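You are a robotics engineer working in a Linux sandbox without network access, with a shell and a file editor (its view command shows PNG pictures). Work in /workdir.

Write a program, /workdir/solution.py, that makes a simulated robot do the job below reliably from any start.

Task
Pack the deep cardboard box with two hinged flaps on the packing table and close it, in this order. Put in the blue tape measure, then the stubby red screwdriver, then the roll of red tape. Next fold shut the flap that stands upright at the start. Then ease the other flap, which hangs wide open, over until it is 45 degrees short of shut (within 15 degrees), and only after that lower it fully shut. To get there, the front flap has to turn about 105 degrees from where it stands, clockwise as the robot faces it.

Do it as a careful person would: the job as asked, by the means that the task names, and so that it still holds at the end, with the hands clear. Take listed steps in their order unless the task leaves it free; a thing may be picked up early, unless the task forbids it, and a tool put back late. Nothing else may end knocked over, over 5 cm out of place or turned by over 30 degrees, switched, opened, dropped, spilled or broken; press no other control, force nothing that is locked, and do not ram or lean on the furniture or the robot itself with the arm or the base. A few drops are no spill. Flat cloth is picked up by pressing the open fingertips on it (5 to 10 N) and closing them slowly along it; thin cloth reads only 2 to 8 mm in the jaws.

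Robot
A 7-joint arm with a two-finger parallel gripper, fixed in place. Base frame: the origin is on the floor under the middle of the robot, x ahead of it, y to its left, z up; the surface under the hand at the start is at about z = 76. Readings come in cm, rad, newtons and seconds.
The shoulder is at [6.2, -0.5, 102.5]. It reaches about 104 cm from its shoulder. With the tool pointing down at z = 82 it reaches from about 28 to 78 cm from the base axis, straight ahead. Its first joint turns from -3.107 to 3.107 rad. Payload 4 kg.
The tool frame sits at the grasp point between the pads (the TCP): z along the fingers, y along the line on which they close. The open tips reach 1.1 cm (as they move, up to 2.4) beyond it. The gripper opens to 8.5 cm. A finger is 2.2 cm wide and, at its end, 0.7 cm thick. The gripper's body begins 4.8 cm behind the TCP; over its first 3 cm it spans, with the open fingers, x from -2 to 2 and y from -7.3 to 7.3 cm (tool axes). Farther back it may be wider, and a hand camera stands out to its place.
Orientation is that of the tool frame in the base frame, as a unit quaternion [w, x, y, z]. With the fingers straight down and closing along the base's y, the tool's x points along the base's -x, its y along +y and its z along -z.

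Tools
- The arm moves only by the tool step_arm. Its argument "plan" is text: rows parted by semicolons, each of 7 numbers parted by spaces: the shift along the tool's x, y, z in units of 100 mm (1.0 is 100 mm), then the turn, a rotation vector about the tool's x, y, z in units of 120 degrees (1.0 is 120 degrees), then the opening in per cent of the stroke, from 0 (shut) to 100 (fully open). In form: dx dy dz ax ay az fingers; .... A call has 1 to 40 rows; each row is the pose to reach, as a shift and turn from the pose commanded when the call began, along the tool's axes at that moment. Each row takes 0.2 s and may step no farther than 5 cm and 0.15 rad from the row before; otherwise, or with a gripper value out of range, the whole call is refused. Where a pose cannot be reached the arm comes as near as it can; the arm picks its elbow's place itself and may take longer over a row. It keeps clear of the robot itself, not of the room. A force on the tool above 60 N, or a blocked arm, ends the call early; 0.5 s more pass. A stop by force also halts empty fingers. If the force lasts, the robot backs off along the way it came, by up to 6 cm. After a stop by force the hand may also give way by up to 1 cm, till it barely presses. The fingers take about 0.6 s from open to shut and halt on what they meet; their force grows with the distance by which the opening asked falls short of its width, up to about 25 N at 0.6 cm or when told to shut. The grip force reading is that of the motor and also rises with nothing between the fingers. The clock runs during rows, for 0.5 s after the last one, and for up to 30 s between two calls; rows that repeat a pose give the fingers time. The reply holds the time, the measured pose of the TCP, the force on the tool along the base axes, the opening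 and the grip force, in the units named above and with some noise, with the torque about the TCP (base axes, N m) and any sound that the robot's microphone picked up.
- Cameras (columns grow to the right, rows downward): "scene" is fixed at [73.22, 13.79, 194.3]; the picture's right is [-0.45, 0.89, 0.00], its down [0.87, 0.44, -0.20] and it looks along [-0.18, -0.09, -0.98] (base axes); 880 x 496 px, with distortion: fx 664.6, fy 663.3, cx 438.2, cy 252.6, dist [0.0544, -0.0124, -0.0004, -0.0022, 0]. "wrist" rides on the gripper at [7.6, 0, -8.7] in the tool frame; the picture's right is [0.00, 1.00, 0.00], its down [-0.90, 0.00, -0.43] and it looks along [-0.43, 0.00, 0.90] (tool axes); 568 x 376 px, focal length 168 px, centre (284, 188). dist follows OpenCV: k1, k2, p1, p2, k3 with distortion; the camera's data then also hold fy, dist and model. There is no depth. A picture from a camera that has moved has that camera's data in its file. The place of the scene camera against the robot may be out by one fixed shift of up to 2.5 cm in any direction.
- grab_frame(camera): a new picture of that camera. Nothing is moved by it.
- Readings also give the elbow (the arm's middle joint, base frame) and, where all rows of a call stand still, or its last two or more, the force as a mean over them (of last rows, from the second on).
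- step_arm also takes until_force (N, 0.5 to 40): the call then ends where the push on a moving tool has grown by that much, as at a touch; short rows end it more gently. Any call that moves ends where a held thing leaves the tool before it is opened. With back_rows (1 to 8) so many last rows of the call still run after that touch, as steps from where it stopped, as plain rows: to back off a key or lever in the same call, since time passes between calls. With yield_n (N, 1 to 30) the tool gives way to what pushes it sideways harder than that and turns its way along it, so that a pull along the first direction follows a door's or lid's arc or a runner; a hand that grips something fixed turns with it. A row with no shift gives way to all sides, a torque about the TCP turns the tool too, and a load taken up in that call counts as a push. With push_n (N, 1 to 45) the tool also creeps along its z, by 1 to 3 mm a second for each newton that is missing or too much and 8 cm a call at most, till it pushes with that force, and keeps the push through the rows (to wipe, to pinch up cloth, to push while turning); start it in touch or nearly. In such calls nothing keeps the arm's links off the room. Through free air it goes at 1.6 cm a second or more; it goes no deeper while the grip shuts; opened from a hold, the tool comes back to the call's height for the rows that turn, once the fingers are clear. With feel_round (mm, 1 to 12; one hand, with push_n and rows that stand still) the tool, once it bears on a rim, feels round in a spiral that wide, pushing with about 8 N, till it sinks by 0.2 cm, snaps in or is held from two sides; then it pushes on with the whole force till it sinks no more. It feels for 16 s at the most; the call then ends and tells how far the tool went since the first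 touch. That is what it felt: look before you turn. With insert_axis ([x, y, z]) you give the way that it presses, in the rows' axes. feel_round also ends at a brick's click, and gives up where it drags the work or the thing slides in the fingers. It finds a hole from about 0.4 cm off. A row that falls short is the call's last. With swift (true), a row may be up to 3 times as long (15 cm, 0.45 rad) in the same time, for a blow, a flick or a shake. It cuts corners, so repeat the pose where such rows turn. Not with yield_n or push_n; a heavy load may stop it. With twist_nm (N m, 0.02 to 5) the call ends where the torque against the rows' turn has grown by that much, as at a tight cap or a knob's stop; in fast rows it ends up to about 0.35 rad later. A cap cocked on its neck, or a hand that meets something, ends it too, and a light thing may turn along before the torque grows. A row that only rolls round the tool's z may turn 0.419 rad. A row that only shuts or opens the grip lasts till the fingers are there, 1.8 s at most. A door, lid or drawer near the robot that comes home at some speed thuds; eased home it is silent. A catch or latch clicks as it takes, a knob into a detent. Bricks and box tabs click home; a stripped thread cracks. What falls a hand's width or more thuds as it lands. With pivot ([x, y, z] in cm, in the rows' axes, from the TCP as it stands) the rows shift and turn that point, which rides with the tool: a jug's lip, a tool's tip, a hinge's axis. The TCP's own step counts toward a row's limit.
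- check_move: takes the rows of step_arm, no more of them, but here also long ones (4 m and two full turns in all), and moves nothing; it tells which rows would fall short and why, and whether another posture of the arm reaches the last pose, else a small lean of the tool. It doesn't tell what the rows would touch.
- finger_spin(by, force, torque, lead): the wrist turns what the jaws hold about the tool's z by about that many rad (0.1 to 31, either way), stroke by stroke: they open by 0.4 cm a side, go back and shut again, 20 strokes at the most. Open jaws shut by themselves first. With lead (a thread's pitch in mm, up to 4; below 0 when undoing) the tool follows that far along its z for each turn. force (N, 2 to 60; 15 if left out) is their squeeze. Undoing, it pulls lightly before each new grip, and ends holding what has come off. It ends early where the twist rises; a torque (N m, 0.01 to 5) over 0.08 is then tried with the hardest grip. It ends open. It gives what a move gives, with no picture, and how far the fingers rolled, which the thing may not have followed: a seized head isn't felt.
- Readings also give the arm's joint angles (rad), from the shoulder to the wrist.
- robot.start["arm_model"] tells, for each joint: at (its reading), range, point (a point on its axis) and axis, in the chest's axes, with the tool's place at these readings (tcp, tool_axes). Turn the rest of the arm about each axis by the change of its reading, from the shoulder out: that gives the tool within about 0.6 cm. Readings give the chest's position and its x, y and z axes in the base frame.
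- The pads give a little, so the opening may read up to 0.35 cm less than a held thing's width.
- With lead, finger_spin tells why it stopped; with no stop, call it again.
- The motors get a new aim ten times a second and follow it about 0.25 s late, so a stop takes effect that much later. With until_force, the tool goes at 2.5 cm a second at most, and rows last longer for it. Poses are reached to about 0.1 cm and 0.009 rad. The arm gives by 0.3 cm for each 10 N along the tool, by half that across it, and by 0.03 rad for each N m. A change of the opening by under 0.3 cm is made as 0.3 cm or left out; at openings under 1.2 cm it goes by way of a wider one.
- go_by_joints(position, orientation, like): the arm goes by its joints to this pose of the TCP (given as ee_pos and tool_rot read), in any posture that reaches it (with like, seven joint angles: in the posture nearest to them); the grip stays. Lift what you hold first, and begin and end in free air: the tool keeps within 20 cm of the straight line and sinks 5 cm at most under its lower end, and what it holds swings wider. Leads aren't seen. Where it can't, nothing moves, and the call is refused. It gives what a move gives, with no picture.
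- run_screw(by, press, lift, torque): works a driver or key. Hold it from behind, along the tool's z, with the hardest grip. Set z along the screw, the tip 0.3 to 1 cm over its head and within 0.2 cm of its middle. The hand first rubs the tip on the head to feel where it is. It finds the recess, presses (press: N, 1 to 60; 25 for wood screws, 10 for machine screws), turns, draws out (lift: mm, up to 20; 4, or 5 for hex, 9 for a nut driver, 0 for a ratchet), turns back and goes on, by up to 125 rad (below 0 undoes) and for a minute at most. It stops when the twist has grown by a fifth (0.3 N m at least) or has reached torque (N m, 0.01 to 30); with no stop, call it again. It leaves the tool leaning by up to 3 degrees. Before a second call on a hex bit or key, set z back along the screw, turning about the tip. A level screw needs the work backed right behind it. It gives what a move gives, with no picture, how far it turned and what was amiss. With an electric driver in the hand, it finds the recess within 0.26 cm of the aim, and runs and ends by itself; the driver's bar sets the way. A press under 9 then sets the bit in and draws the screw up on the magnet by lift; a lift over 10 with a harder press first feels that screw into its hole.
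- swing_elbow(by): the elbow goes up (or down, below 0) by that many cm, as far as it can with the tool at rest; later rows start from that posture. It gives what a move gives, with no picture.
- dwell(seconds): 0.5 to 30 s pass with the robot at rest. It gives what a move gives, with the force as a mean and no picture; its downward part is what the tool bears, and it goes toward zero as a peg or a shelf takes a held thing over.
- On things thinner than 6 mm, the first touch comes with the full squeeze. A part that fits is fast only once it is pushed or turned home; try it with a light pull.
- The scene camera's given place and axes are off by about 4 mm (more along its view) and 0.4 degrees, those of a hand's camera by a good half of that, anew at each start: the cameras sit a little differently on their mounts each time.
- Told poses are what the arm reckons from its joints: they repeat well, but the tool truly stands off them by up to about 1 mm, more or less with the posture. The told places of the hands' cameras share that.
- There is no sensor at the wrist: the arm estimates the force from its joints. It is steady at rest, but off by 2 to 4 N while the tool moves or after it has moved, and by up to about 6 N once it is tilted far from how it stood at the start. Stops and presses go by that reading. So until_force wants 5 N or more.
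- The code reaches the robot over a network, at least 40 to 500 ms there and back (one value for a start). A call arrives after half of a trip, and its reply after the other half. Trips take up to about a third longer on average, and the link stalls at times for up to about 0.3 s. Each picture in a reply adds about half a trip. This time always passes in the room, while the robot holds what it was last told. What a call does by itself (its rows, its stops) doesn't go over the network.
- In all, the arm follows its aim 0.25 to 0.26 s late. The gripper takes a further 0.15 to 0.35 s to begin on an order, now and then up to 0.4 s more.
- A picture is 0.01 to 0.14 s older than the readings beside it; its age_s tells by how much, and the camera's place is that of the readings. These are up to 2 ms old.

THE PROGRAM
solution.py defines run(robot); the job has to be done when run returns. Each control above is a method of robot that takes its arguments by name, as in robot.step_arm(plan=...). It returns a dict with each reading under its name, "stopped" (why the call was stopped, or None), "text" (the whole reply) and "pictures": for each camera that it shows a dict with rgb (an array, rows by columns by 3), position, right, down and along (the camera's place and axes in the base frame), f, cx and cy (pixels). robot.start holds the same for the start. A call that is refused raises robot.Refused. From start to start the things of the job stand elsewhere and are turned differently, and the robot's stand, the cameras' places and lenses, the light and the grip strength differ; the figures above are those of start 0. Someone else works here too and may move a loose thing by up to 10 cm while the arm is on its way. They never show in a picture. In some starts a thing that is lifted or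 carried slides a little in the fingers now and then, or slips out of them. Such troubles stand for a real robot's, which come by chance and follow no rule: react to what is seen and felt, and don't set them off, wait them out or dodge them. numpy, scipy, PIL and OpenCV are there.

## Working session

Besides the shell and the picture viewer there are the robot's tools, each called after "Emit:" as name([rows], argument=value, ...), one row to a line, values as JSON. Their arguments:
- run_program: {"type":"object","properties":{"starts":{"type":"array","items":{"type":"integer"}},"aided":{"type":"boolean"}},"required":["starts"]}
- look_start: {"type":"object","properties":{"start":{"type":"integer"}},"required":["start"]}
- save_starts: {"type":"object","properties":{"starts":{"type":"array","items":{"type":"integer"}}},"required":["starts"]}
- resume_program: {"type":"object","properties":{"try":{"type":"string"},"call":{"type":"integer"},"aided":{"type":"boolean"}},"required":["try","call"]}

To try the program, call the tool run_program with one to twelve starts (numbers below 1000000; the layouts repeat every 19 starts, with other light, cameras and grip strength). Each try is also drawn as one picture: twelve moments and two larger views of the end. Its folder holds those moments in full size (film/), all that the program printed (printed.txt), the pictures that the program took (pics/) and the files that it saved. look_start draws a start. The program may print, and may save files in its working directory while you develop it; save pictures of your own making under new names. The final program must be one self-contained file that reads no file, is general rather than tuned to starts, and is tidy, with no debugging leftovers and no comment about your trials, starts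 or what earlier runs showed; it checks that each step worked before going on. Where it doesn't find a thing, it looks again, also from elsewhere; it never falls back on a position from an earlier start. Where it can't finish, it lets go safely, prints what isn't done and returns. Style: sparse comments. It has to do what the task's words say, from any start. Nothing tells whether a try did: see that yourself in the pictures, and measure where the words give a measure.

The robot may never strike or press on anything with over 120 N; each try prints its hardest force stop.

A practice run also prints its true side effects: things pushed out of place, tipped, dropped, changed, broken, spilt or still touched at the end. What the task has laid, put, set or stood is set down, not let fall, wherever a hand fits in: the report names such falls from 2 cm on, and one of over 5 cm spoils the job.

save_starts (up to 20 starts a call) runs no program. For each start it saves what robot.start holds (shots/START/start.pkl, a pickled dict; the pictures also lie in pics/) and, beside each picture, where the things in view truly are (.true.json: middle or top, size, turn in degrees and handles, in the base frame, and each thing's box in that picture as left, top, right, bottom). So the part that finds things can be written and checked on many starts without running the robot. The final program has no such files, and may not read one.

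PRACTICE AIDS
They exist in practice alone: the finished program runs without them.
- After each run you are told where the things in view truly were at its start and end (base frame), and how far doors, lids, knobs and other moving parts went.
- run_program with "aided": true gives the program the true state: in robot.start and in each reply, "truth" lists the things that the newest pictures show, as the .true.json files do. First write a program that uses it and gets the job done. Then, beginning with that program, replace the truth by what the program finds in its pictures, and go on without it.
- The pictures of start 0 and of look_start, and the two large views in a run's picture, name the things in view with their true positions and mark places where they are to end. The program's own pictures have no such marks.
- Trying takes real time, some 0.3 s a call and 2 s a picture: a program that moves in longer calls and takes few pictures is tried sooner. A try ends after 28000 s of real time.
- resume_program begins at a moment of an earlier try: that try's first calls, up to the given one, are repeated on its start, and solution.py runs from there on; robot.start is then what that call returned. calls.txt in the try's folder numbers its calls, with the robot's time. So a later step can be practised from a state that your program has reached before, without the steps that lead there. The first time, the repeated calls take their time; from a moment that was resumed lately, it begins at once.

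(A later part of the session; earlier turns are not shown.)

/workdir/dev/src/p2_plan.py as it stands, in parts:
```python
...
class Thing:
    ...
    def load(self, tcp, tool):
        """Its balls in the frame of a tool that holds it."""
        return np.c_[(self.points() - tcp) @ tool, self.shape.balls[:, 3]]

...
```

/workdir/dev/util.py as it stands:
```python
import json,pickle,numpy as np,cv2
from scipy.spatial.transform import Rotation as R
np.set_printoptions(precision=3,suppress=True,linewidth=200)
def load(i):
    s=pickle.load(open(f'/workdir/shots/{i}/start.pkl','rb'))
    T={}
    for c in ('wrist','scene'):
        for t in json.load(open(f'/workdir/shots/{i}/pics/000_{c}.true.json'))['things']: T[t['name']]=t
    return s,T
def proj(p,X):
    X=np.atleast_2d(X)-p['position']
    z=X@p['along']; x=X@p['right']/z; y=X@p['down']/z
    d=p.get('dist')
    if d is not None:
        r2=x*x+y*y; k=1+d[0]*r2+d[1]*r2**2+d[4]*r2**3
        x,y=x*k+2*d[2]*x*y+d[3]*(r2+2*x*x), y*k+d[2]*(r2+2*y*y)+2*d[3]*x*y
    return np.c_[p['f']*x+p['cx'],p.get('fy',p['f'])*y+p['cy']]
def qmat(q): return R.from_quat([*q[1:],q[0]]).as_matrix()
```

```bash
cd /workdir/runs; cat > /workdir/dev/show.sh <<'E'
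#!/bin/bash
# show.sh run [from-regex]
awk -v pat="${2:-survey}" '$0~pat{p=1} p' /workdir/runs/$1/dev.txt | grep -v "go_b.*dq 0.0[0-9] $" | grep -v "picture\|step6\|^> grasp\|^depth\|^> lift\|^> let_go\|^> set_down" | sed 's/stopped in row \([0-9]*\): /r\1 /; s/; the commanded.*//; s/the force on the tool changed by as much as was asked/touch/' | cut -c1-150
E
chmod +x /workdir/dev/show.sh; /workdir/dev/show.sh 020_start32 grasp
```

```text
> approach:measure
best_path gap 2.53
  #8 step t22.5 [46.31, 17.38, 128.16] F[-2.6, -0.5, -0.5] w5.99 g0 
spot tape measure s0 m0.96 err 0.10 1deg true [45.5, 66.0, 79.3] tilt 1
spot screwdriver s0 m0.79 err 0.33 -2deg true [42.1, 52.7, 77.6] tilt 0
spot roll of tape NONE true [33.3, 44.8, 76.9] tilt 0
best_path gap 2.51
  #16 step10 t40.5 [45.57, 65.9, 79.45] F[-1.2, -1.7, -1.2] w5.99 g0 
fit_thing at grasp m0.87 moved 0.10
  #18 step t42.8 [45.55, 65.91, 79.49] F[-0.8, 0.3, 2.4] w3.24 g37 
best_path gap 2.66
  #20 step t46.2 [43.18, 64.76, 90.16] F[-1.6, -0.1, -2.9] w3.24 g37 
INJECT drop
  #22 step t48.0 [43.24, 64.72, 94.16] F[-2.2, 0.5, -2.0] w3.24 g37 
  #23 step t50.0 [43.27, 64.69, 94.18] F[-0.5, 1.6, 0.4] w8.53 g0 heard: thud
  #24 step t51.9 [43.27, 64.68, 94.18] F[-0.5, 1.6, 0.5] w0.00 g26 
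lift False
> locate:measure
spot tape measure s0 m0.74 err 1.27 -23deg true [44.6, 61.3, 77.6] tilt 90
> approach:measure
best_path FAILED
best_path FAILED
best_path FAILED
> slide_clear:measure
> approach:measure
best_path gap 2.16
  #26 step t56.0 [43.27, 64.68, 94.18] F[-0.5, 1.4, 0.4] w8.53 g0 
spot tape measure s1 m0.86 err 0.22 -0deg true [44.6, 61.3, 77.6] tilt 90
spot screwdriver s0 m0.78 err 0.19 -4deg true [42.1, 52.7, 77.6] tilt 0
spot roll of tape s0 m0.95 err 0.45 0deg true [33.3, 44.8, 76.9] tilt 0
spot tape measure s1 m0.86 err 0.22 -0deg true [44.6, 61.3, 77.6] tilt 90
> approach:measure
best_path FAILED
best_path FAILED
best_path FAILED
> slide_clear:measure
> approach:measure
best_path gap 2.38
  #30 step t64.5 [43.06, 58.93, 92.58] F[-2.3, -1.6, -0.4] w8.53 g0 
travel dev 0.09
spot tape measure s2 m0.85 err 0.45 179deg true [44.6, 61.3, 77.6] tilt 90
spot screwdriver s0 m0.78 err 0.20 -2deg true [42.1, 52.7, 77.6] tilt 0
spot roll of tape s0 m0.89 err 0.54 0deg true [33.3, 44.8, 76.9] tilt 0
spot tape measure s2 m0.84 err 0.54 -178deg true [44.6, 61.3, 77.6] tilt 90
> approach:measure
best_path FAILED
best_path FAILED
best_path FAILED
> slide_clear:measure
> approach:measure
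best_path gap 2.46
  #35 step t73.8 [43.55, 59.55, 90.88] F[0.0, -0.3, 1.6] w8.53 g0 
  #37 go_b t76.1 [43.78, 59.7, 90.8] F[-1.0, -1.2, 1.5] w8.53 g0 dq 0.10 
travel dev 0.10
spot tape measure s2 m0.85 err 0.47 179deg true [44.6, 61.3, 77.6] tilt 90
spot screwdriver s0 m0.76 err 0.21 -4deg true [42.1, 52.7, 77.6] tilt 0
spot roll of tape s0 m0.86 err 0.58 0deg true [33.3, 44.8, 76.9] tilt 0
best_path gap 2.45
  #39 step10 t83.6 [44.87, 60.91, 80.2] F[-1.2, -0.1, 4.5] w8.56 g0 
fit_thing at grasp m0.80 moved 0.00
  #41 step t86.1 [45.19, 61.0, 81.54] F[-0.1, 0.8, 20.2] w0.00 g27 
  #42 step10 t87.8 [45.63, 62.12, 81.56] F[-2.7, -1.0, 2.0] w0.00 g27 STOP[r4 touch
  #43 step t88.7 [45.39, 61.69, 81.57] F[0.6, 1.1, 19.1] w0.00 g27 
  #44 step10 t90.5 [45.78, 62.51, 81.56] F[-0.8, -3.4, 3.6] w0.00 g27 STOP[r5 touch
  #45 step t93.0 [45.75, 62.63, 81.51] F[-1.6, -0.8, -2.9] w8.53 g0 
  #46 step t95.5 [44.52, 61.49, 92.37] F[-0.8, -1.2, 0.5] w8.53 g0 
spot tape measure s1 m0.87 err 0.32 -1deg true [42.6, 65.2, 77.6] tilt 90
> approach:measure
best_path gap 1.76
  #48 step t98.3 [44.54, 61.48, 92.36] F[-0.7, -1.2, 0.5] w8.53 g0 
  #49 go_b t100.0 [42.44, 63.96, 93.45] F[-0.8, -0.9, -0.3] w8.53 g0 dq 0.12 
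  #50 go_b t102.3 [40.76, 64.43, 89.12] F[-0.8, 0.5, 1.1] w8.53 g0 dq 0.12 
travel dev 0.12
spot tape measure s1 m0.88 err 0.30 -5deg true [42.6, 65.2, 77.6] tilt 90
spot screwdriver s0 m0.82 err 0.17 -1deg true [42.1, 52.7, 77.6] tilt 0
spot roll of tape NONE true [33.3, 44.8, 76.9] tilt 0
best_path gap 1.71
  #52 step10 t109.8 [42.5, 64.83, 78.23] F[-0.4, -1.5, 0.4] w8.53 g0 
fit_thing at grasp m0.83 moved 0.00
  #54 step t111.9 [42.5, 64.9, 78.38] F[-0.4, -1.8, 1.3] w6.80 g37 
best_path gap 2.55
  #56 step t115.2 [40.53, 64.51, 89.15] F[-1.1, -0.6, -1.8] w6.80 g37 
lift True
> put_in:measure
refit_box 0.46 err [-0.56  0.29] -0.1deg
  #64 step15 t138.7 [68.57, 21.95, 83.8] F[-1.7, -2.5, -2.0] w6.72 g34 
  #66 step t143.8 [68.93, 22.14, 80.39] F[-2.4, 0.7, -1.2] w6.72 g34 
  #68 step t147.8 [69.04, 22.24, 79.64] F[-1.5, -0.5, 0.3] w7.91 g0 
  #69 step t150.3 [69.29, 22.57, 89.4] F[-1.3, -1.4, -1.9] w7.91 g0 
spot_in_box tape measure s1 m0.81 err 0.39 1deg true [69.1, 22.3, 78.0] tilt 90
  #71 step t155.0 [70.6, 27.85, 110.83] F[0.9, 1.5, 0.4] w7.97 g0 
put_in True
> pack:screwdriver
> locate:screwdriver
spot screwdriver s0 m0.83 err 0.91 0deg true [42.1, 52.7, 77.6] tilt 0
> approach:screwdriver
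best_path gap 2.39
  #73 step t157.7 [70.59, 27.9, 110.84] F[-0.2, -0.2, 0.7] w6.24 g0 
spot tape measure NONE true [69.1, 22.3, 78.0] tilt 90
spot screwdriver s0 m0.81 err 0.18 -2deg true [42.1, 52.7, 77.6] tilt 0
spot roll of tape s0 m0.84 err 0.52 0deg true [33.3, 44.8, 76.9] tilt 0
best_path gap 2.40
  #79 step10 t173.8 [42.89, 54.89, 78.75] F[-1.1, -0.4, 1.2] w6.24 g0 
fit_thing at grasp m0.83 moved 0.27
  #81 step t176.2 [42.89, 54.9, 78.79] F[-1.4, 0.3, 1.8] w3.59 g37 
best_path gap 2.81
  #83 step t179.8 [42.7, 54.33, 89.78] F[-0.6, -0.8, -0.6] w3.59 g37 
INJECT drop
  #85 step t181.8 [42.74, 54.34, 93.48] F[-1.2, -0.2, 0.8] w0.00 g22 STOP[r4 the held thing left the tool
  #86 step t183.8 [42.7, 54.34, 93.45] F[-1.9, -0.6, -1.2] w8.53 g0 
  #87 step t185.9 [42.69, 54.34, 93.45] F[-1.7, -0.6, -1.3] w0.00 g26 
lift False
> locate:screwdriver
spot screwdriver NONE true [35.3, 49.5, 77.0] tilt 157
spot screwdriver s0 m0.71 err 0.84 12deg true [35.3, 49.5, 77.0] tilt 157
> approach:screwdriver
best_path FAILED
best_path FAILED
best_path FAILED
> slide_clear:screwdriver
> approach:screwdriver
best_path gap 1.92
  #90 step t190.0 [42.69, 54.34, 93.45] F[-1.7, -0.5, -1.2] w8.53 g0 
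spot tape measure NONE true [69.1, 22.3, 78.0] tilt 90
spot screwdriver s0 m0.85 err 0.23 3deg true [35.3, 49.5, 77.0] tilt 157
spot roll of tape NONE true [33.3, 44.2, 76.9] tilt 0
best_path gap 1.74
  #93 step10 t200.8 [33.33, 49.15, 79.98] F[-1.3, -0.3, 0.8] w8.53 g0 
fit_thing at grasp m0.85 moved 0.30
  #95 step t203.1 [33.35, 49.18, 80.11] F[2.4, -2.6, 2.0] w5.13 g36 
  #96 step10 t204.5 [33.32, 50.23, 80.65] F[-2.8, -1.1, 11.3] w4.16 g18 STOP[r3 touch
  #97 step t205.4 [33.25, 50.22, 80.78] F[-6.8, 1.0, 21.6] w3.73 g35 
  #98 step10 t206.9 [33.19, 50.4, 81.15] F[-2.2, -4.4, 9.0] w2.81 g3 STOP[r4 touch
  #99 step t209.8 [33.24, 50.37, 81.11] F[-1.0, 1.4, -0.4] w8.53 g0 
  #100 step t212.2 [33.35, 49.95, 91.62] F[1.5, -0.3, -0.4] w8.53 g0 
spot screwdriver s0 m0.85 err 0.24 5deg true [36.7, 50.2, 76.9] tilt 166
> approach:screwdriver
best_path FAILED
best_path FAILED
best_path FAILED
> slide_clear:screwdriver
> approach:screwdriver
best_path gap 2.52
  #102 step t215.1 [33.33, 49.92, 91.6] F[0.4, 0.0, -0.7] w8.53 g0 
spot tape measure NONE true [69.1, 22.3, 78.0] tilt 90
spot screwdriver s0 m0.86 err 0.31 3deg true [36.7, 50.2, 76.9] tilt 166
spot roll of tape s0 m0.92 err 0.18 0deg true [33.3, 44.2, 76.9] tilt 0
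best_path gap 2.83
  #105 step10 t224.5 [34.78, 49.79, 79.94] F[-2.2, -1.6, 0.5] w8.53 g0 
fit_thing at grasp m0.85 moved 0.32
  #107 step t226.7 [34.84, 49.87, 80.36] F[-2.2, -1.9, 6.9] w5.00 g30 
  #108 step10 t229.0 [35.84, 52.68, 80.7] F[-3.3, -0.3, 5.3] w3.92 g5 STOP[r7 touch
  #109 step t229.8 [35.54, 52.25, 81.48] F[-3.6, 4.2, 22.7] w1.32 g17 
  #110 step10 t231.3 [35.52, 52.3, 81.52] F[-0.7, 0.8, 4.1] w0.00 g30 STOP[r3 touch
  #111 step t232.2 [35.39, 52.11, 81.44] F[-4.3, 1.3, 23.0] w0.00 g27 
  #112 step10 t233.7 [35.51, 52.37, 81.55] F[-1.7, -1.9, 3.7] w0.00 g30 STOP[r4 touch
  #113 step t236.4 [35.52, 52.36, 81.57] F[0.2, -0.7, 1.4] w8.48 g0 
  #114 step t239.0 [35.4, 52.01, 92.49] F[-1.9, -0.5, -0.9] w8.48 g0 
spot screwdriver s0 m0.74 err 3.87 -172deg true [38.9, 53.2, 77.0] tilt 154
> approach:screwdriver
best_path gap 2.62
  #116 step t241.5 [35.4, 52.02, 92.45] F[-2.0, -0.6, -1.0] w6.21 g0 
spot tape measure NONE true [69.1, 22.3, 78.0] tilt 90
spot screwdriver s0 m0.89 err 0.25 -1deg true [38.9, 53.2, 77.0] tilt 154
spot roll of tape s0 m0.88 err 0.22 0deg true [33.3, 44.2, 76.9] tilt 0
best_path gap 1.14
  #119 step10 t251.4 [37.05, 52.4, 78.82] F[-0.3, 1.5, 0.7] w6.21 g0 
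fit_thing at grasp m0.89 moved 0.35
  #121 step t253.5 [37.03, 52.4, 78.8] F[-0.3, -0.5, 1.6] w3.56 g37 
best_path gap 2.64
  #123 step t256.8 [36.91, 52.22, 89.76] F[-2.1, -0.5, -1.5] w3.56 g37 
lift True
> put_in:screwdriver
refit_box 0.54 err [-0.28 -0.2 ] -0.0deg
  #130 step15 t277.4 [46.41, 23.71, 84.23] F[0.0, -0.7, -1.5] w3.56 g37 
  #132 step t283.1 [46.26, 23.77, 80.04] F[-1.7, -1.1, -1.3] w3.56 g37 
  #134 step t286.6 [46.22, 23.74, 79.21] F[-1.1, -0.5, -1.6] w4.75 g0 
  #135 step t290.0 [51.31, 24.48, 89.69] F[-1.4, -1.3, 1.1] w4.75 g0 
spot_in_box screwdriver s0 m0.69 err 0.14 0deg true [47.8, 22.5, 77.3] tilt 154
  #137 step t294.3 [60.65, 27.49, 111.29] F[0.1, 1.0, 1.5] w4.75 g0 
put_in True
> pack:tape
> locate:tape
spot roll of tape s0 m0.93 err 0.68 0deg true [33.3, 44.2, 76.9] tilt 0
> approach:tape
best_path gap 3.73
  #139 step t296.9 [60.65, 27.48, 111.24] F[-0.1, 0.8, 1.4] w8.53 g0 
spot tape measure NONE true [69.1, 22.3, 78.0] tilt 90
spot screwdriver NONE true [47.8, 22.5, 77.3] tilt 154
spot roll of tape s0 m0.97 err 0.14 0deg true [33.3, 44.2, 76.9] tilt 0
best_path gap 3.50
  #144 step10 t311.2 [33.39, 44.12, 78.08] F[-1.2, -0.3, 0.2] w8.53 g0 
fit_thing at grasp m0.92 moved 0.18
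  #146 step t313.4 [33.38, 44.18, 78.16] F[-1.2, -1.9, 0.8] w6.05 g37 
best_path gap 2.62
  #148 step t316.8 [33.25, 43.95, 89.19] F[0.0, -0.6, -1.6] w6.05 g37 
INJECT drop
  #150 step t318.5 [33.23, 43.84, 93.13] F[-1.1, -1.2, 0.6] w6.05 g37 
  #151 step t320.4 [33.26, 43.87, 93.15] F[0.2, 0.5, 0.0] w8.53 g0 heard: thud
  #152 step t322.6 [33.27, 43.87, 93.15] F[0.3, 0.6, 0.0] w0.00 g28 
lift False
> locate:tape
spot roll of tape NONE true [32.6, 45.0, 76.9] tilt 0
spot roll of tape s0 m0.96 err 0.10 0deg true [32.6, 45.0, 76.9] tilt 0
> approach:tape
best_path gap 3.63
  #155 step t326.1 [33.27, 43.87, 93.15] F[0.2, 0.7, -0.2] w8.53 g0 
spot tape measure NONE true [69.1, 22.3, 78.0] tilt 90
spot screwdriver NONE true [47.8, 22.5, 77.3] tilt 154
spot roll of tape s0 m0.96 err 0.11 0deg true [32.6, 45.0, 76.9] tilt 0
best_path gap 3.64
  #158 step10 t335.7 [32.72, 44.97, 78.23] F[-1.1, -0.9, 0.6] w8.53 g0 
fit_thing at grasp m0.93 moved 0.18
  #160 step t337.8 [32.71, 44.99, 78.32] F[-1.4, -0.2, 3.1] w6.16 g37 
best_path gap 2.63
  #162 step t341.2 [32.57, 44.73, 89.33] F[-1.0, -0.9, -0.7] w6.16 g37 
lift True
> put_in:tape
refit_box 0.44 err [-0.36  0.49] 0.3deg
  #169 step15 t361.6 [58.44, 22.14, 83.71] F[-1.6, 0.1, -0.1] w6.16 g35 
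  #171 step t367.2 [58.48, 22.08, 79.52] F[0.9, 0.4, -1.0] w6.16 g36 
  #173 step t371.1 [58.53, 22.09, 78.71] F[0.0, -0.5, -0.5] w7.45 g0 
  #174 step t373.5 [62.35, 22.79, 89.58] F[-1.9, -2.4, -1.0] w7.45 g0 
spot_in_box roll of tape s0 m0.86 err 0.20 0deg true [58.5, 22.1, 77.3] tilt 0
  #176 step t377.9 [70.02, 24.78, 111.14] F[0.9, 0.8, 1.8] w7.45 g0 
put_in True
> fold (-1, 0, 5)
> fold (1, 45, 10)
> fold (1, 0, 5)
```

```bash
/workdir/dev/show.sh 020_start33 grasp | grep -v "^spot .*NONE" | head -150
```

```text
> approach:measure
best_path gap 5.02
  #7 step t21.6 [39.76, 24.78, 128.17] F[-0.2, -1.0, 1.7] w6.05 g0 
spot tape measure s0 m0.94 err 0.11 1deg true [38.0, 69.3, 79.3] tilt 1
best_path gap 5.01
  #14 step10 t38.7 [37.98, 69.43, 79.55] F[0.4, 0.6, 1.3] w6.00 g0 
fit_thing at grasp m0.89 moved 0.15
  #16 step t40.8 [37.97, 69.41, 79.55] F[1.0, 0.9, 2.2] w3.28 g33 
best_path gap 2.48
  #18 step t44.0 [36.31, 68.4, 90.29] F[-1.0, -1.0, -1.3] w3.28 g34 
INJECT drop
  #20 step t45.8 [36.27, 68.35, 94.32] F[0.3, -0.5, -3.0] w3.28 g34 
  #21 step t47.9 [36.3, 68.38, 94.42] F[0.2, -1.8, 0.8] w8.48 g0 heard: thud
  #22 step t50.0 [36.3, 68.38, 94.4] F[0.2, -1.8, 0.8] w0.00 g27 
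lift False
> locate:measure
spot tape measure s2 m0.85 err 0.67 -178deg true [36.0, 75.9, 77.6] tilt 90
> approach:measure
best_path gap 4.50
  #25 step t54.3 [36.3, 68.38, 94.4] F[0.3, -1.6, 0.9] w8.51 g0 
spot tape measure s2 m0.85 err 0.39 -178deg true [36.0, 75.9, 77.6] tilt 90
best_path gap 4.55
  #29 step10 t64.5 [35.55, 76.06, 78.54] F[0.1, -1.3, -0.5] w8.51 g0 
fit_thing at grasp m0.80 moved 0.00
  #31 step t66.7 [35.54, 76.06, 78.51] F[-0.3, -1.5, 0.0] w6.72 g34 
best_path gap 2.44
  #33 step t69.9 [33.1, 74.74, 85.98] F[0.3, -0.7, 2.2] w0.00 g9 STOP[r8 the held thing left the tool
  #34 step t71.2 [32.18, 74.2, 88.68] F[0.1, 0.4, -0.7] w0.00 g27 
lift False
> locate:measure
spot tape measure s1 m0.87 err 0.30 1deg true [35.0, 76.0, 77.6] tilt 90
> approach:measure
best_path gap 4.58
  #38 step t75.9 [32.25, 74.2, 88.75] F[-0.8, 0.7, 0.0] w8.51 g0 
spot tape measure s1 m0.86 err 0.30 1deg true [35.0, 76.0, 77.6] tilt 90
best_path gap 4.58
  #41 step10 t83.7 [34.82, 76.19, 78.44] F[1.8, -1.2, -0.8] w8.51 g0 
fit_thing at grasp m0.81 moved 0.00
  #43 step t86.2 [34.81, 76.25, 78.54] F[1.4, -0.1, 1.9] w6.72 g34 
best_path gap 2.44
  #45 step t89.5 [31.61, 74.39, 88.74] F[1.5, 0.4, -3.2] w6.72 g34 
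lift True
> put_in:measure
refit_box 0.38 err [0.04 0.04] 0.7deg
  #54 step15 t114.9 [55.75, 43.78, 84.04] F[2.5, -0.5, -2.3] w6.72 g33 
  #56 step t121.9 [56.98, 44.89, 79.66] F[1.2, -0.9, -3.4] w6.72 g34 
  #58 step t125.6 [57.05, 45.02, 78.95] F[0.6, -1.6, 0.9] w7.95 g0 
  #59 step t128.1 [56.83, 45.31, 89.63] F[1.2, -1.7, -0.6] w7.95 g0 
spot_in_box tape measure s1 m0.82 err 0.28 -1deg true [57.2, 45.0, 78.0] tilt 90
  #61 step t132.9 [60.96, 45.55, 110.95] F[0.7, -1.2, 0.1] w7.95 g0 
put_in True
> pack:screwdriver
> locate:screwdriver
spot screwdriver s0 m0.82 err 0.30 -3deg true [25.6, 56.7, 77.6] tilt 0
> approach:screwdriver
best_path gap 4.77
  #63 step t135.4 [60.94, 45.59, 111.0] F[1.1, -1.5, 0.2] w6.24 g0 
spot screwdriver s0 m0.88 err 0.23 -4deg true [25.6, 56.7, 77.6] tilt 0
spot roll of tape s0 m0.92 err 0.60 0deg true [8.0, 60.4, 76.9] tilt 0
best_path gap 4.77
  #69 step10 t150.7 [25.16, 59.08, 78.67] F[-0.1, -0.8, -0.7] w6.24 g0 
fit_thing at grasp m0.89 moved 0.25
  #71 step t152.8 [25.17, 59.06, 78.74] F[0.3, -1.4, -1.2] w3.60 g34 
best_path gap 2.73
  #73 step t155.5 [25.23, 59.03, 85.25] F[1.5, -0.4, 1.7] w2.16 g3 STOP[r7 the held thing left the tool
  #74 step t156.8 [25.2, 58.75, 89.78] F[0.7, 1.7, -0.1] w0.00 g28 
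lift False
> locate:screwdriver
spot screwdriver s0 m0.89 err 0.33 -2deg true [25.8, 57.0, 77.6] tilt 0
> approach:screwdriver
best_path gap 4.77
  #78 step t160.5 [25.2, 58.75, 89.71] F[0.5, 1.3, 0.3] w6.16 g0 
spot screwdriver s0 m0.90 err 0.33 -2deg true [25.8, 57.0, 77.6] tilt 0
spot roll of tape s0 m0.92 err 0.60 0deg true [8.0, 60.4, 76.9] tilt 0
best_path gap 4.77
  #81 step10 t169.4 [25.45, 59.37, 78.71] F[-1.4, 0.1, 0.2] w6.16 g0 
fit_thing at grasp m0.90 moved 0.30
  #83 step t171.5 [25.48, 59.4, 78.75] F[-1.6, -0.6, -0.4] w3.55 g34 
best_path gap 2.70
  #85 step t175.1 [25.47, 59.03, 89.75] F[-0.2, 0.1, 1.1] w0.00 g27 STOP[r9 the held thing left the tool
  #86 step t176.0 [25.47, 59.03, 89.74] F[-0.2, 0.1, 1.0] w0.00 g27 
lift False
> locate:screwdriver
spot screwdriver s0 m0.79 err 0.50 2deg true [22.2, 78.8, 77.6] tilt 22
> approach:screwdriver
best_path gap 4.09
  #89 step t179.1 [25.48, 59.11, 89.71] F[0.3, 0.6, 1.5] w6.24 g0 
  #91 go_b t186.3 [25.93, 74.33, 89.75] F[2.6, -1.2, -0.9] w6.24 g0 dq 0.11 
travel dev 0.11
spot screwdriver s0 m0.89 err 0.08 2deg true [22.2, 78.8, 77.6] tilt 22
spot roll of tape s0 m0.91 err 0.45 0deg true [8.0, 60.4, 76.9] tilt 0
best_path gap 4.03
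  #93 step10 t193.7 [24.25, 77.47, 79.12] F[2.4, -0.4, 0.2] w6.24 g0 
fit_thing at grasp m0.85 moved 0.20
  #95 step t195.8 [24.29, 77.47, 79.16] F[2.4, -0.3, 0.1] w3.68 g34 
best_path gap 2.41
  #97 step t199.2 [25.78, 74.66, 89.67] F[1.8, 1.3, -1.0] w3.68 g34 
INJECT drop
  #99 step t201.0 [25.82, 74.68, 93.69] F[0.5, -0.4, -0.1] w3.68 g34 
  #100 step t203.0 [25.75, 74.69, 93.75] F[0.5, -0.8, 0.6] w8.48 g0 heard: thud, thud, thud
  #101 step t205.1 [25.75, 74.69, 93.75] F[0.5, -1.1, 0.5] w0.00 g28 
lift False
> locate:screwdriver
  #138 go_b t260.2 [12.19, 40.46, 117.46] F[1.5, -1.7, 0.1] w0.00 g28 dq 0.20 
travel dev 0.20
  #141 go_b t264.6 [37.08, 26.7, 117.47] F[1.0, -1.2, -1.4] w0.00 g28 dq 0.27 
  #142 go_b t267.7 [46.95, 0.03, 117.47] F[2.1, -0.3, 0.2] w0.00 g27 dq 0.54 
  #143 go_b t271.6 [37.06, -26.64, 117.45] F[0.1, -0.6, -0.3] w0.00 g27 dq 0.81 
  #144 go_b t276.0 [12.18, -40.47, 117.46] F[1.1, -1.6, 0.3] w0.00 g27 dq 1.09 
travel dev 1.09
> search_in_box:screwdriver
spot_in_box screwdriver s0 m0.57 err 94.95 -76deg true [-13.8, 90.4, 1.0] tilt 154
search_in_box True
> pack:tape
> locate:tape
spot roll of tape s0 m0.95 err 0.43 0deg true [8.0, 60.4, 76.9] tilt 0
> approach:tape
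best_path gap 5.00
  #151 step t288.5 [49.26, 27.38, 112.15] F[3.4, -0.6, 1.3] w8.51 g0 
spot roll of tape s0 m0.92 err 0.18 0deg true [8.0, 60.4, 76.9] tilt 0
best_path gap 5.00
  #158 step10 t306.3 [7.85, 60.3, 78.1] F[-0.4, -0.7, 0.4] w8.48 g0 
fit_thing at grasp m0.89 moved 0.05
  #160 step t308.6 [7.87, 60.28, 78.21] F[0.0, -0.5, 0.2] w6.21 g34 
best_path gap 2.42
  #162 step t311.9 [7.8, 60.04, 89.15] F[1.5, -0.9, 0.1] w6.21 g33 
INJECT drop
  #164 step t313.7 [7.85, 60.1, 93.22] F[2.2, -0.3, 1.2] w6.21 g34 
  #165 step t315.4 [7.85, 60.03, 93.21] F[1.2, 0.2, 1.2] w8.51 g0 heard: thud
  #166 step t317.9 [7.85, 60.03, 93.21] F[1.3, 0.2, 1.2] w0.00 g27 
lift False
> locate:tape
spot roll of tape s0 m0.90 err 0.10 0deg true [7.8, 59.6, 76.9] tilt 0
> approach:tape
best_path gap 5.00
  #169 step t321.3 [7.85, 60.03, 93.21] F[1.3, 0.2, 1.3] w8.51 g0 
spot roll of tape s0 m0.92 err 0.20 0deg true [7.8, 59.6, 76.9] tilt 0
best_path gap 5.00
  #172 step10 t329.5 [7.61, 59.57, 78.19] F[1.4, -0.9, 1.0] w8.51 g0 
fit_thing at grasp m0.89 moved 0.21
  #174 step t331.6 [7.62, 59.57, 78.22] F[0.9, -0.9, 0.5] w6.21 g34 
best_path gap 2.42
  #176 step t335.0 [7.6, 59.26, 89.15] F[1.8, -1.8, -2.0] w6.21 g35 
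lift True
> put_in:tape
refit_box 0.53 err [ 0.09 -0.2 ] -0.1deg
  #183 step15 t355.8 [48.9, 37.04, 83.71] F[0.5, -0.6, 0.7] w6.16 g33 
  #185 step t362.3 [49.01, 37.13, 79.41] F[1.9, -0.8, 1.3] w6.16 g32 
  #187 step t366.0 [48.97, 37.07, 78.64] F[2.4, -1.6, 1.9] w7.36 g0 
  #188 step t368.5 [51.22, 40.44, 89.39] F[-0.2, -1.1, -0.7] w7.36 g0 
```

```bash
cd /workdir/dev; export OMP_NUM_THREADS=1; cat > d11.py <<'E'
from lib import *
import sys
for run in sys.argv[1:]:
    d=pickle.load(open(f'/workdir/runs/{run}/log.pkl','rb')); prev=None
    for l in d['log']:
        T=l['truth']
        if 'front flap' in T and 'back flap' in T:
            s=(round(T['front flap']['now']),round(T['back flap']['now']),T['open cardboard box']['centre'][:2])
            if s!=prev: print(run,l['n'],l['tag'],s)
            prev=s
E
python d11.py 020_start32; grep -n "#1[2-3][0-9] " ../runs/020_start32/dev.txt | cut -c1-140; ./show.sh 020_start34 grasp | grep -v "^spot .*NONE" | grep -v "step t\|travel dev" | head -120
```

```text
020_start32 1 survey (150, 90, [58.6, 22.8])
020_start32 47 approach:measure (141, 90, [58.7, 22.8])
268:  #120 picture wrist approach:screwdriver
270:  #121 step t253.5 [37.03, 52.4, 78.8] F[-0.3, -0.5, 1.6] w3.56 g37 
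273:  #122 picture wrist lift
274:  #123 step t256.8 [36.91, 52.22, 89.76] F[-2.1, -0.5, -1.5] w3.56 g37 
275:  #124 picture wrist lift
280:  #125 go_b t258.5 [45.68, 47.25, 97.81] F[-2.8, 1.9, 0.6] w3.56 g37 dq 0.01 
281:  #126 go_b t260.2 [53.08, 40.48, 110.48] F[-0.9, 1.7, -1.1] w3.56 g37 dq 0.02 
282:  #127 go_b t261.7 [55.29, 34.96, 112.32] F[-1.7, -0.8, -0.8] w3.56 g37 dq 0.01 
283:  #128 go_b t263.5 [60.77, 27.33, 111.38] F[-2.2, 0.7, 0.8] w3.56 g36 dq 0.01 
284:  #129 picture wrist put_in:screwdriver
287:  #130 step15 t277.4 [46.41, 23.71, 84.23] F[0.0, -0.7, -1.5] w3.56 g37 
288:  #131 step6 t282.2 [46.17, 23.72, 79.22] F[-0.5, -2.0, -0.3] w3.56 g37 STOP[stopped in row 21: the force on the tool changed by as much
289:  #132 step t283.1 [46.26, 23.77, 80.04] F[-1.7, -1.1, -1.3] w3.56 g37 
290:  #133 step6 t285.2 [46.22, 23.74, 79.21] F[-1.7, -0.9, -1.3] w3.56 g37 STOP[stopped in row 7: the force on the tool changed by as much 
291:  #134 step t286.6 [46.22, 23.74, 79.21] F[-1.1, -0.5, -1.6] w4.75 g0 
292:  #135 step t290.0 [51.31, 24.48, 89.69] F[-1.4, -1.3, 1.1] w4.75 g0 
293:  #136 picture wrist put_in:screwdriver
295:  #137 step t294.3 [60.65, 27.49, 111.29] F[0.1, 1.0, 1.5] w4.75 g0 
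299:  #138 picture scene locate:tape
304:  #139 step t296.9 [60.65, 27.48, 111.24] F[-0.1, 0.8, 1.4] w8.53 g0 
> approach:measure
best_path gap 5.28
spot tape measure s0 m0.95 err 0.18 -0deg true [46.3, 29.4, 79.3] tilt 1
spot screwdriver s0 m0.90 err 0.90 -9deg true [50.4, -1.5, 77.6] tilt 0
spot roll of tape s0 m0.82 err 0.51 0deg true [56.9, -20.1, 76.9] tilt 0
best_path gap 5.28
  #18 step10 t43.0 [46.19, 29.25, 79.31] F[0.9, 1.6, 1.6] w5.98 g0 
fit_thing at grasp m0.87 moved 0.05
best_path gap 2.77
INJECT drop
lift False
> locate:measure
spot tape measure s2 m0.85 err 0.30 -86deg true [53.2, 27.4, 77.6] tilt 90
> approach:measure
best_path gap 5.02
spot tape measure s1 m0.85 err 0.21 -3deg true [53.2, 27.4, 77.6] tilt 90
> approach:measure
best_path gap 5.02
spot tape measure s2 m0.85 err 0.30 -176deg true [53.2, 27.4, 77.6] tilt 90
> approach:measure
best_path gap 5.02
spot tape measure s1 m0.87 err 0.22 1deg true [53.2, 27.4, 77.6] tilt 90
> approach:measure
best_path gap 5.02
spot tape measure s1 m0.87 err 0.20 1deg true [53.2, 27.4, 77.6] tilt 90
best_path gap 5.02
  #40 step10 t84.6 [53.18, 27.23, 78.16] F[1.1, 1.9, 1.7] w8.53 g0 
fit_thing at grasp m0.85 moved 0.05
best_path gap 2.67
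lift True
> put_in:measure
refit_box 0.44 err [ 0.13 -0.04] -0.4deg
  #51 step15 t109.2 [75.48, 5.35, 83.58] F[0.7, 0.7, -1.0] w6.73 g28 
spot_in_box tape measure s0 m0.67 err 0.67 -130deg true [75.6, 5.4, 78.0] tilt 90
put_in True
> pack:screwdriver
> locate:screwdriver
spot screwdriver s0 m0.84 err 0.74 -0deg true [50.4, -1.5, 77.6] tilt 0
> approach:screwdriver
best_path gap 3.15
spot tape measure s0 m0.71 err 42.11 -42deg true [75.6, 5.4, 78.0] tilt 90
spot screwdriver s0 m0.89 err 0.09 -1deg true [50.4, -1.5, 77.6] tilt 0
spot roll of tape s0 m0.95 err 0.14 0deg true [56.9, -20.1, 76.9] tilt 0
best_path gap 3.41
  #68 step10 t144.1 [52.64, -2.41, 78.74] F[0.1, -0.6, 1.4] w6.26 g0 
fit_thing at grasp m0.89 moved 0.15
best_path gap 2.46
INJECT drop
lift False
> locate:screwdriver
  #79 go_b t157.7 [46.16, -0.57, 106.54] F[-0.3, 0.1, 1.2] w0.00 g23 dq 0.10 
spot screwdriver s0 m0.79 err 0.64 -1deg true [39.4, -1.4, 76.9] tilt 166
> approach:screwdriver
best_path FAILED
best_path FAILED
best_path FAILED
> slide_clear:screwdriver
> approach:screwdriver
best_path gap 2.38
spot screwdriver s0 m0.84 err 0.12 -1deg true [39.4, -1.4, 76.9] tilt 166
best_path gap 2.28
  #85 step10 t172.3 [38.41, -3.58, 79.94] F[-0.2, 1.5, 2.3] w8.53 g0 
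fit_thing at grasp m0.83 moved 0.10
  #88 step10 t177.8 [43.63, -8.03, 80.03] F[-1.7, 3.4, 4.6] w5.20 g28 
spot screwdriver s0 m0.86 err 0.03 0deg true [44.4, -6.2, 76.9] tilt 166
> approach:screwdriver
best_path gap 1.17
spot screwdriver s0 m0.91 err 0.16 2deg true [44.4, -6.2, 76.9] tilt 166
spot roll of tape s0 m0.92 err 0.14 0deg true [56.9, -20.1, 76.9] tilt 0
best_path gap 1.21
  #95 step10 t197.3 [43.45, -8.31, 78.95] F[0.7, 1.6, 2.3] w6.26 g0 
fit_thing at grasp m0.92 moved 0.15
best_path gap 2.61
lift True
> put_in:screwdriver
refit_box 0.53 err [ 0.36 -0.03] -0.2deg
  #107 step15 t225.8 [77.15, 24.36, 84.36] F[0.3, -0.1, -1.5] w3.60 g28 
spot_in_box screwdriver s0 m0.80 err 0.24 -2deg true [79.5, 26.7, 77.3] tilt 166
put_in True
> pack:tape
> locate:tape
spot roll of tape s0 m0.92 err 0.45 0deg true [56.9, -20.1, 76.9] tilt 0
> approach:tape
best_path gap 5.00
spot roll of tape s0 m0.97 err 0.10 0deg true [56.9, -20.1, 76.9] tilt 0
best_path gap 5.00
  #123 step10 t260.4 [56.91, -20.18, 78.12] F[-0.1, 1.0, 2.3] w8.53 g0 
fit_thing at grasp m0.96 moved 0.10
best_path gap 2.69
INJECT drop
lift False
> locate:tape
spot roll of tape s0 m0.97 err 0.05 0deg true [57.2, -19.8, 76.9] tilt 0
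> approach:tape
best_path gap 5.00
spot roll of tape s0 m0.97 err 0.10 0deg true [57.2, -19.8, 76.9] tilt 0
best_path gap 5.00
  #137 step10 t282.9 [57.21, -19.89, 78.16] F[1.6, 2.0, 2.1] w8.53 g0 
fit_thing at grasp m0.96 moved 0.10
best_path gap 2.69
lift True
> put_in:tape
  #145 go_b t296.3 [77.88, -5.4, 134.68] F[1.1, -0.5, 0.2] w6.19 g29 dq 0.12 
  #146 go_b t298.6 [81.17, 8.93, 124.47] F[0.5, -0.9, 0.1] w6.19 g29 dq 0.10 
refit_box 0.56 err [ 0.39 -0.01] -0.4deg
  #149 step15 t313.1 [75.9, 16.11, 83.58] F[-1.7, 0.3, -0.2] w6.19 g29 
spot_in_box roll of tape s0 m0.92 err 0.22 0deg true [76.0, 16.2, 77.3] tilt 0
put_in True
> fold (-1, 0, 5)
> fold (1, 45, 10)
> fold (1, 0, 5)
```

```bash
cd /workdir/dev; ./show.sh 020_start35 grasp | grep -v "^spot .*NONE" | grep -v "travel dev" | head -120
```

```text
> approach:measure
best_path gap 5.25
  #8 step t26.5 [57.07, -16.48, 128.17] F[1.2, 0.3, -0.2] w6.00 g0 
spot tape measure s0 m0.93 err 0.15 -1deg true [35.9, -22.8, 79.3] tilt 1
spot roll of tape s0 m0.93 err 0.61 0deg true [30.8, -33.9, 76.9] tilt 0
best_path gap 5.25
  #15 step10 t44.5 [35.99, -22.76, 79.25] F[0.8, -0.7, 1.5] w6.00 g0 
fit_thing at grasp m0.77 moved 0.10
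  #17 step t47.7 [36.0, -22.76, 79.29] F[1.4, -0.9, 1.0] w3.35 g34 
best_path gap 2.71
  #19 step t51.7 [35.75, -22.48, 90.34] F[0.5, -0.3, -0.7] w3.35 g35 
INJECT drop
  #21 step t54.2 [35.77, -22.58, 94.33] F[-1.2, -0.9, -1.9] w3.35 g34 
  #22 step t56.5 [35.81, -22.5, 94.32] F[1.3, -0.6, -0.1] w8.53 g0 heard: thud
  #23 step t58.7 [35.81, -22.5, 94.32] F[1.3, -0.6, -0.1] w0.00 g28 
lift False
> locate:measure
spot tape measure s2 m0.82 err 0.84 1deg true [39.4, -38.0, 77.6] tilt 90
> approach:measure
best_path FAILED
best_path FAILED
best_path FAILED
> slide_clear:measure
> approach:measure
best_path gap 4.24
  #26 step t65.6 [35.81, -22.5, 94.32] F[1.3, -0.6, -0.1] w8.53 g0 
spot tape measure s2 m0.84 err 0.28 4deg true [39.4, -38.0, 77.6] tilt 90
spot roll of tape s0 m0.92 err 0.25 0deg true [28.1, -35.0, 76.9] tilt 0
best_path gap 4.95
  #30 step10 t77.7 [39.7, -38.21, 80.2] F[1.1, 1.8, 6.0] w8.55 g1 
fit_thing at grasp m0.82 moved 0.10
  #32 step t81.6 [39.76, -38.42, 80.47] F[-0.8, -0.5, 3.9] w2.27 g24 STOP[r1 the held thing left the tool
  #33 step10 t83.5 [40.72, -39.37, 81.56] F[0.4, -0.5, 12.8] w0.00 g28 STOP[r3 touch
  #34 step t84.6 [40.7, -39.35, 81.54] F[3.4, -4.8, 27.9] w0.00 g28 
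  #35 step10 t86.4 [40.72, -39.4, 81.51] F[1.0, 0.5, 1.8] w0.00 g28 STOP[r4 touch
  #36 step t88.8 [40.75, -39.43, 81.5] F[0.4, -1.0, 1.1] w8.53 g0 
  #37 step t91.5 [40.31, -38.86, 91.93] F[-0.4, 0.1, 0.1] w8.53 g0 
spot tape measure s2 m0.83 err 0.41 1deg true [45.2, -36.4, 77.6] tilt 90
> approach:measure
best_path gap 5.03
  #39 step t95.3 [40.33, -38.87, 91.9] F[-0.2, -0.2, 0.4] w8.53 g0 
spot tape measure s2 m0.81 err 0.45 1deg true [45.2, -36.4, 77.6] tilt 90
spot roll of tape s0 m0.95 err 0.60 0deg true [28.1, -35.0, 76.9] tilt 0
best_path gap 5.03
  #42 step10 t108.6 [44.96, -36.83, 78.16] F[0.4, -1.4, -1.0] w8.53 g0 
fit_thing at grasp m0.76 moved 0.30
  #44 step t111.4 [44.96, -36.82, 78.21] F[0.2, -1.1, -1.3] w6.72 g35 
best_path gap 2.67
  #46 step t115.5 [45.04, -36.69, 89.24] F[0.3, 0.6, -1.2] w6.72 g34 
lift True
> put_in:measure
refit_box 0.48 err [1.24 0.1 ] -0.2deg
  #52 step15 t142.4 [63.98, -25.39, 83.65] F[0.3, -1.0, -2.2] w6.72 g35 
  #54 step t148.7 [64.01, -25.53, 79.41] F[0.4, 0.8, -1.9] w6.72 g34 
  #56 step t153.1 [64.06, -25.54, 78.61] F[-0.2, 0.6, 0.8] w7.95 g0 
  #57 step t155.9 [67.13, -24.41, 89.26] F[-0.6, -1.0, -0.6] w7.95 g0 
spot_in_box tape measure s2 m0.63 err 0.40 175deg true [63.5, -25.6, 78.0] tilt 90
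  #59 step t161.1 [73.56, -23.83, 110.81] F[0.6, -1.8, 0.5] w7.95 g0 
put_in True
> pack:screwdriver
> locate:screwdriver
spot screwdriver s0 m0.73 err 1.59 0deg true [34.0, -5.0, 77.6] tilt 0
> approach:screwdriver
best_path gap 4.75
  #61 step t164.4 [73.54, -23.86, 110.8] F[-0.8, -1.6, 1.3] w6.25 g0 
spot screwdriver s0 m0.88 err 0.50 -2deg true [34.0, -5.0, 77.6] tilt 0
best_path gap 4.75
  #66 step10 t180.2 [36.71, -4.12, 78.74] F[0.9, 0.7, 1.3] w6.25 g0 
fit_thing at grasp m0.90 moved 0.21
  #68 step t183.3 [36.71, -4.12, 78.7] F[-0.2, 0.4, 0.1] w3.55 g35 
best_path gap 2.72
  #70 step t187.5 [36.3, -4.14, 89.77] F[0.1, -0.2, -2.0] w3.55 g35 
INJECT drop
  #72 step t190.1 [36.31, -4.19, 93.79] F[0.2, 1.5, 0.7] w3.55 g34 
  #73 step t192.4 [36.31, -4.17, 93.74] F[0.2, 1.6, 1.4] w8.47 g0 
  #74 step t194.8 [36.31, -4.17, 93.74] F[0.3, 1.7, 1.4] w0.00 g28 
lift False
> locate:screwdriver
spot screwdriver s0 m0.81 err 1.34 -8deg true [47.5, -4.0, 77.4] tilt 78
> approach:screwdriver
best_path gap 4.76
  #76 step t198.3 [36.31, -4.17, 93.74] F[0.3, 1.7, 1.4] w6.20 g0 
spot screwdriver s0 m0.91 err 0.51 -8deg true [47.5, -4.0, 77.4] tilt 78
spot roll of tape s0 m0.84 err 0.82 0deg true [28.1, -35.0, 76.9] tilt 0
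best_path gap 4.76
  #79 step10 t212.5 [45.75, -3.38, 78.74] F[-0.5, -0.6, 0.0] w6.20 g0 
fit_thing at grasp m0.93 moved 0.15
  #81 step t215.4 [45.76, -3.38, 78.76] F[0.1, -0.9, 0.3] w3.15 g36 
best_path gap 2.57
  #83 step t219.5 [45.43, -3.19, 89.74] F[0.9, -0.8, 0.3] w3.15 g35 
lift True
> put_in:screwdriver
refit_box 0.54 err [ 0.38 -0.14] 0.2deg
  #90 step15 t242.2 [76.8, -10.67, 84.21] F[0.2, -0.5, 0.7] w3.15 g34 
  #92 step t248.7 [76.95, -10.55, 79.89] F[0.0, 0.1, 0.5] w3.15 g34 
  #94 step t253.2 [76.88, -10.56, 79.15] F[0.8, -0.2, 0.6] w4.35 g0 
  #95 step t256.0 [78.58, -10.51, 89.64] F[-0.6, 0.2, 0.0] w4.35 g0 
spot_in_box screwdriver s0 m0.88 err 0.25 -7deg true [78.9, -10.5, 77.8] tilt 78
  #97 step t261.2 [81.16, -10.4, 110.82] F[-0.1, -0.7, 0.1] w4.35 g0 
put_in True
> pack:tape
> locate:tape
spot roll of tape s0 m0.92 err 1.48 0deg true [28.1, -35.0, 76.9] tilt 0
> approach:tape
best_path gap 5.00
  #99 step t264.5 [81.16, -10.44, 110.89] F[-1.0, 0.3, -0.1] w8.53 g0 
spot roll of tape s0 m0.94 err 0.36 0deg true [28.1, -35.0, 76.9] tilt 0
best_path gap 5.00
  #106 step10 t288.3 [28.31, -35.23, 78.09] F[0.3, -0.5, 0.2] w8.53 g0 
fit_thing at grasp m0.91 moved 0.18
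  #108 step t291.5 [28.37, -35.3, 78.15] F[0.2, 1.0, 0.9] w6.12 g35 
best_path gap 2.75
  #110 step t295.8 [28.17, -35.04, 89.2] F[-0.3, -0.3, 1.3] w6.12 g35 
INJECT drop
  #112 step t298.4 [28.16, -35.11, 93.22] F[0.7, -0.3, 0.6] w6.12 g35 
  #113 step t300.3 [28.13, -35.1, 93.21] F[1.4, 0.0, 1.8] w8.47 g0 heard: thud
  #114 step t302.7 [28.13, -35.1, 93.21] F[1.4, 0.0, 1.8] w0.00 g28 
lift False
> locate:tape
spot roll of tape s0 m0.92 err 1.48 0deg true [30.7, -35.3, 76.9] tilt 0
```

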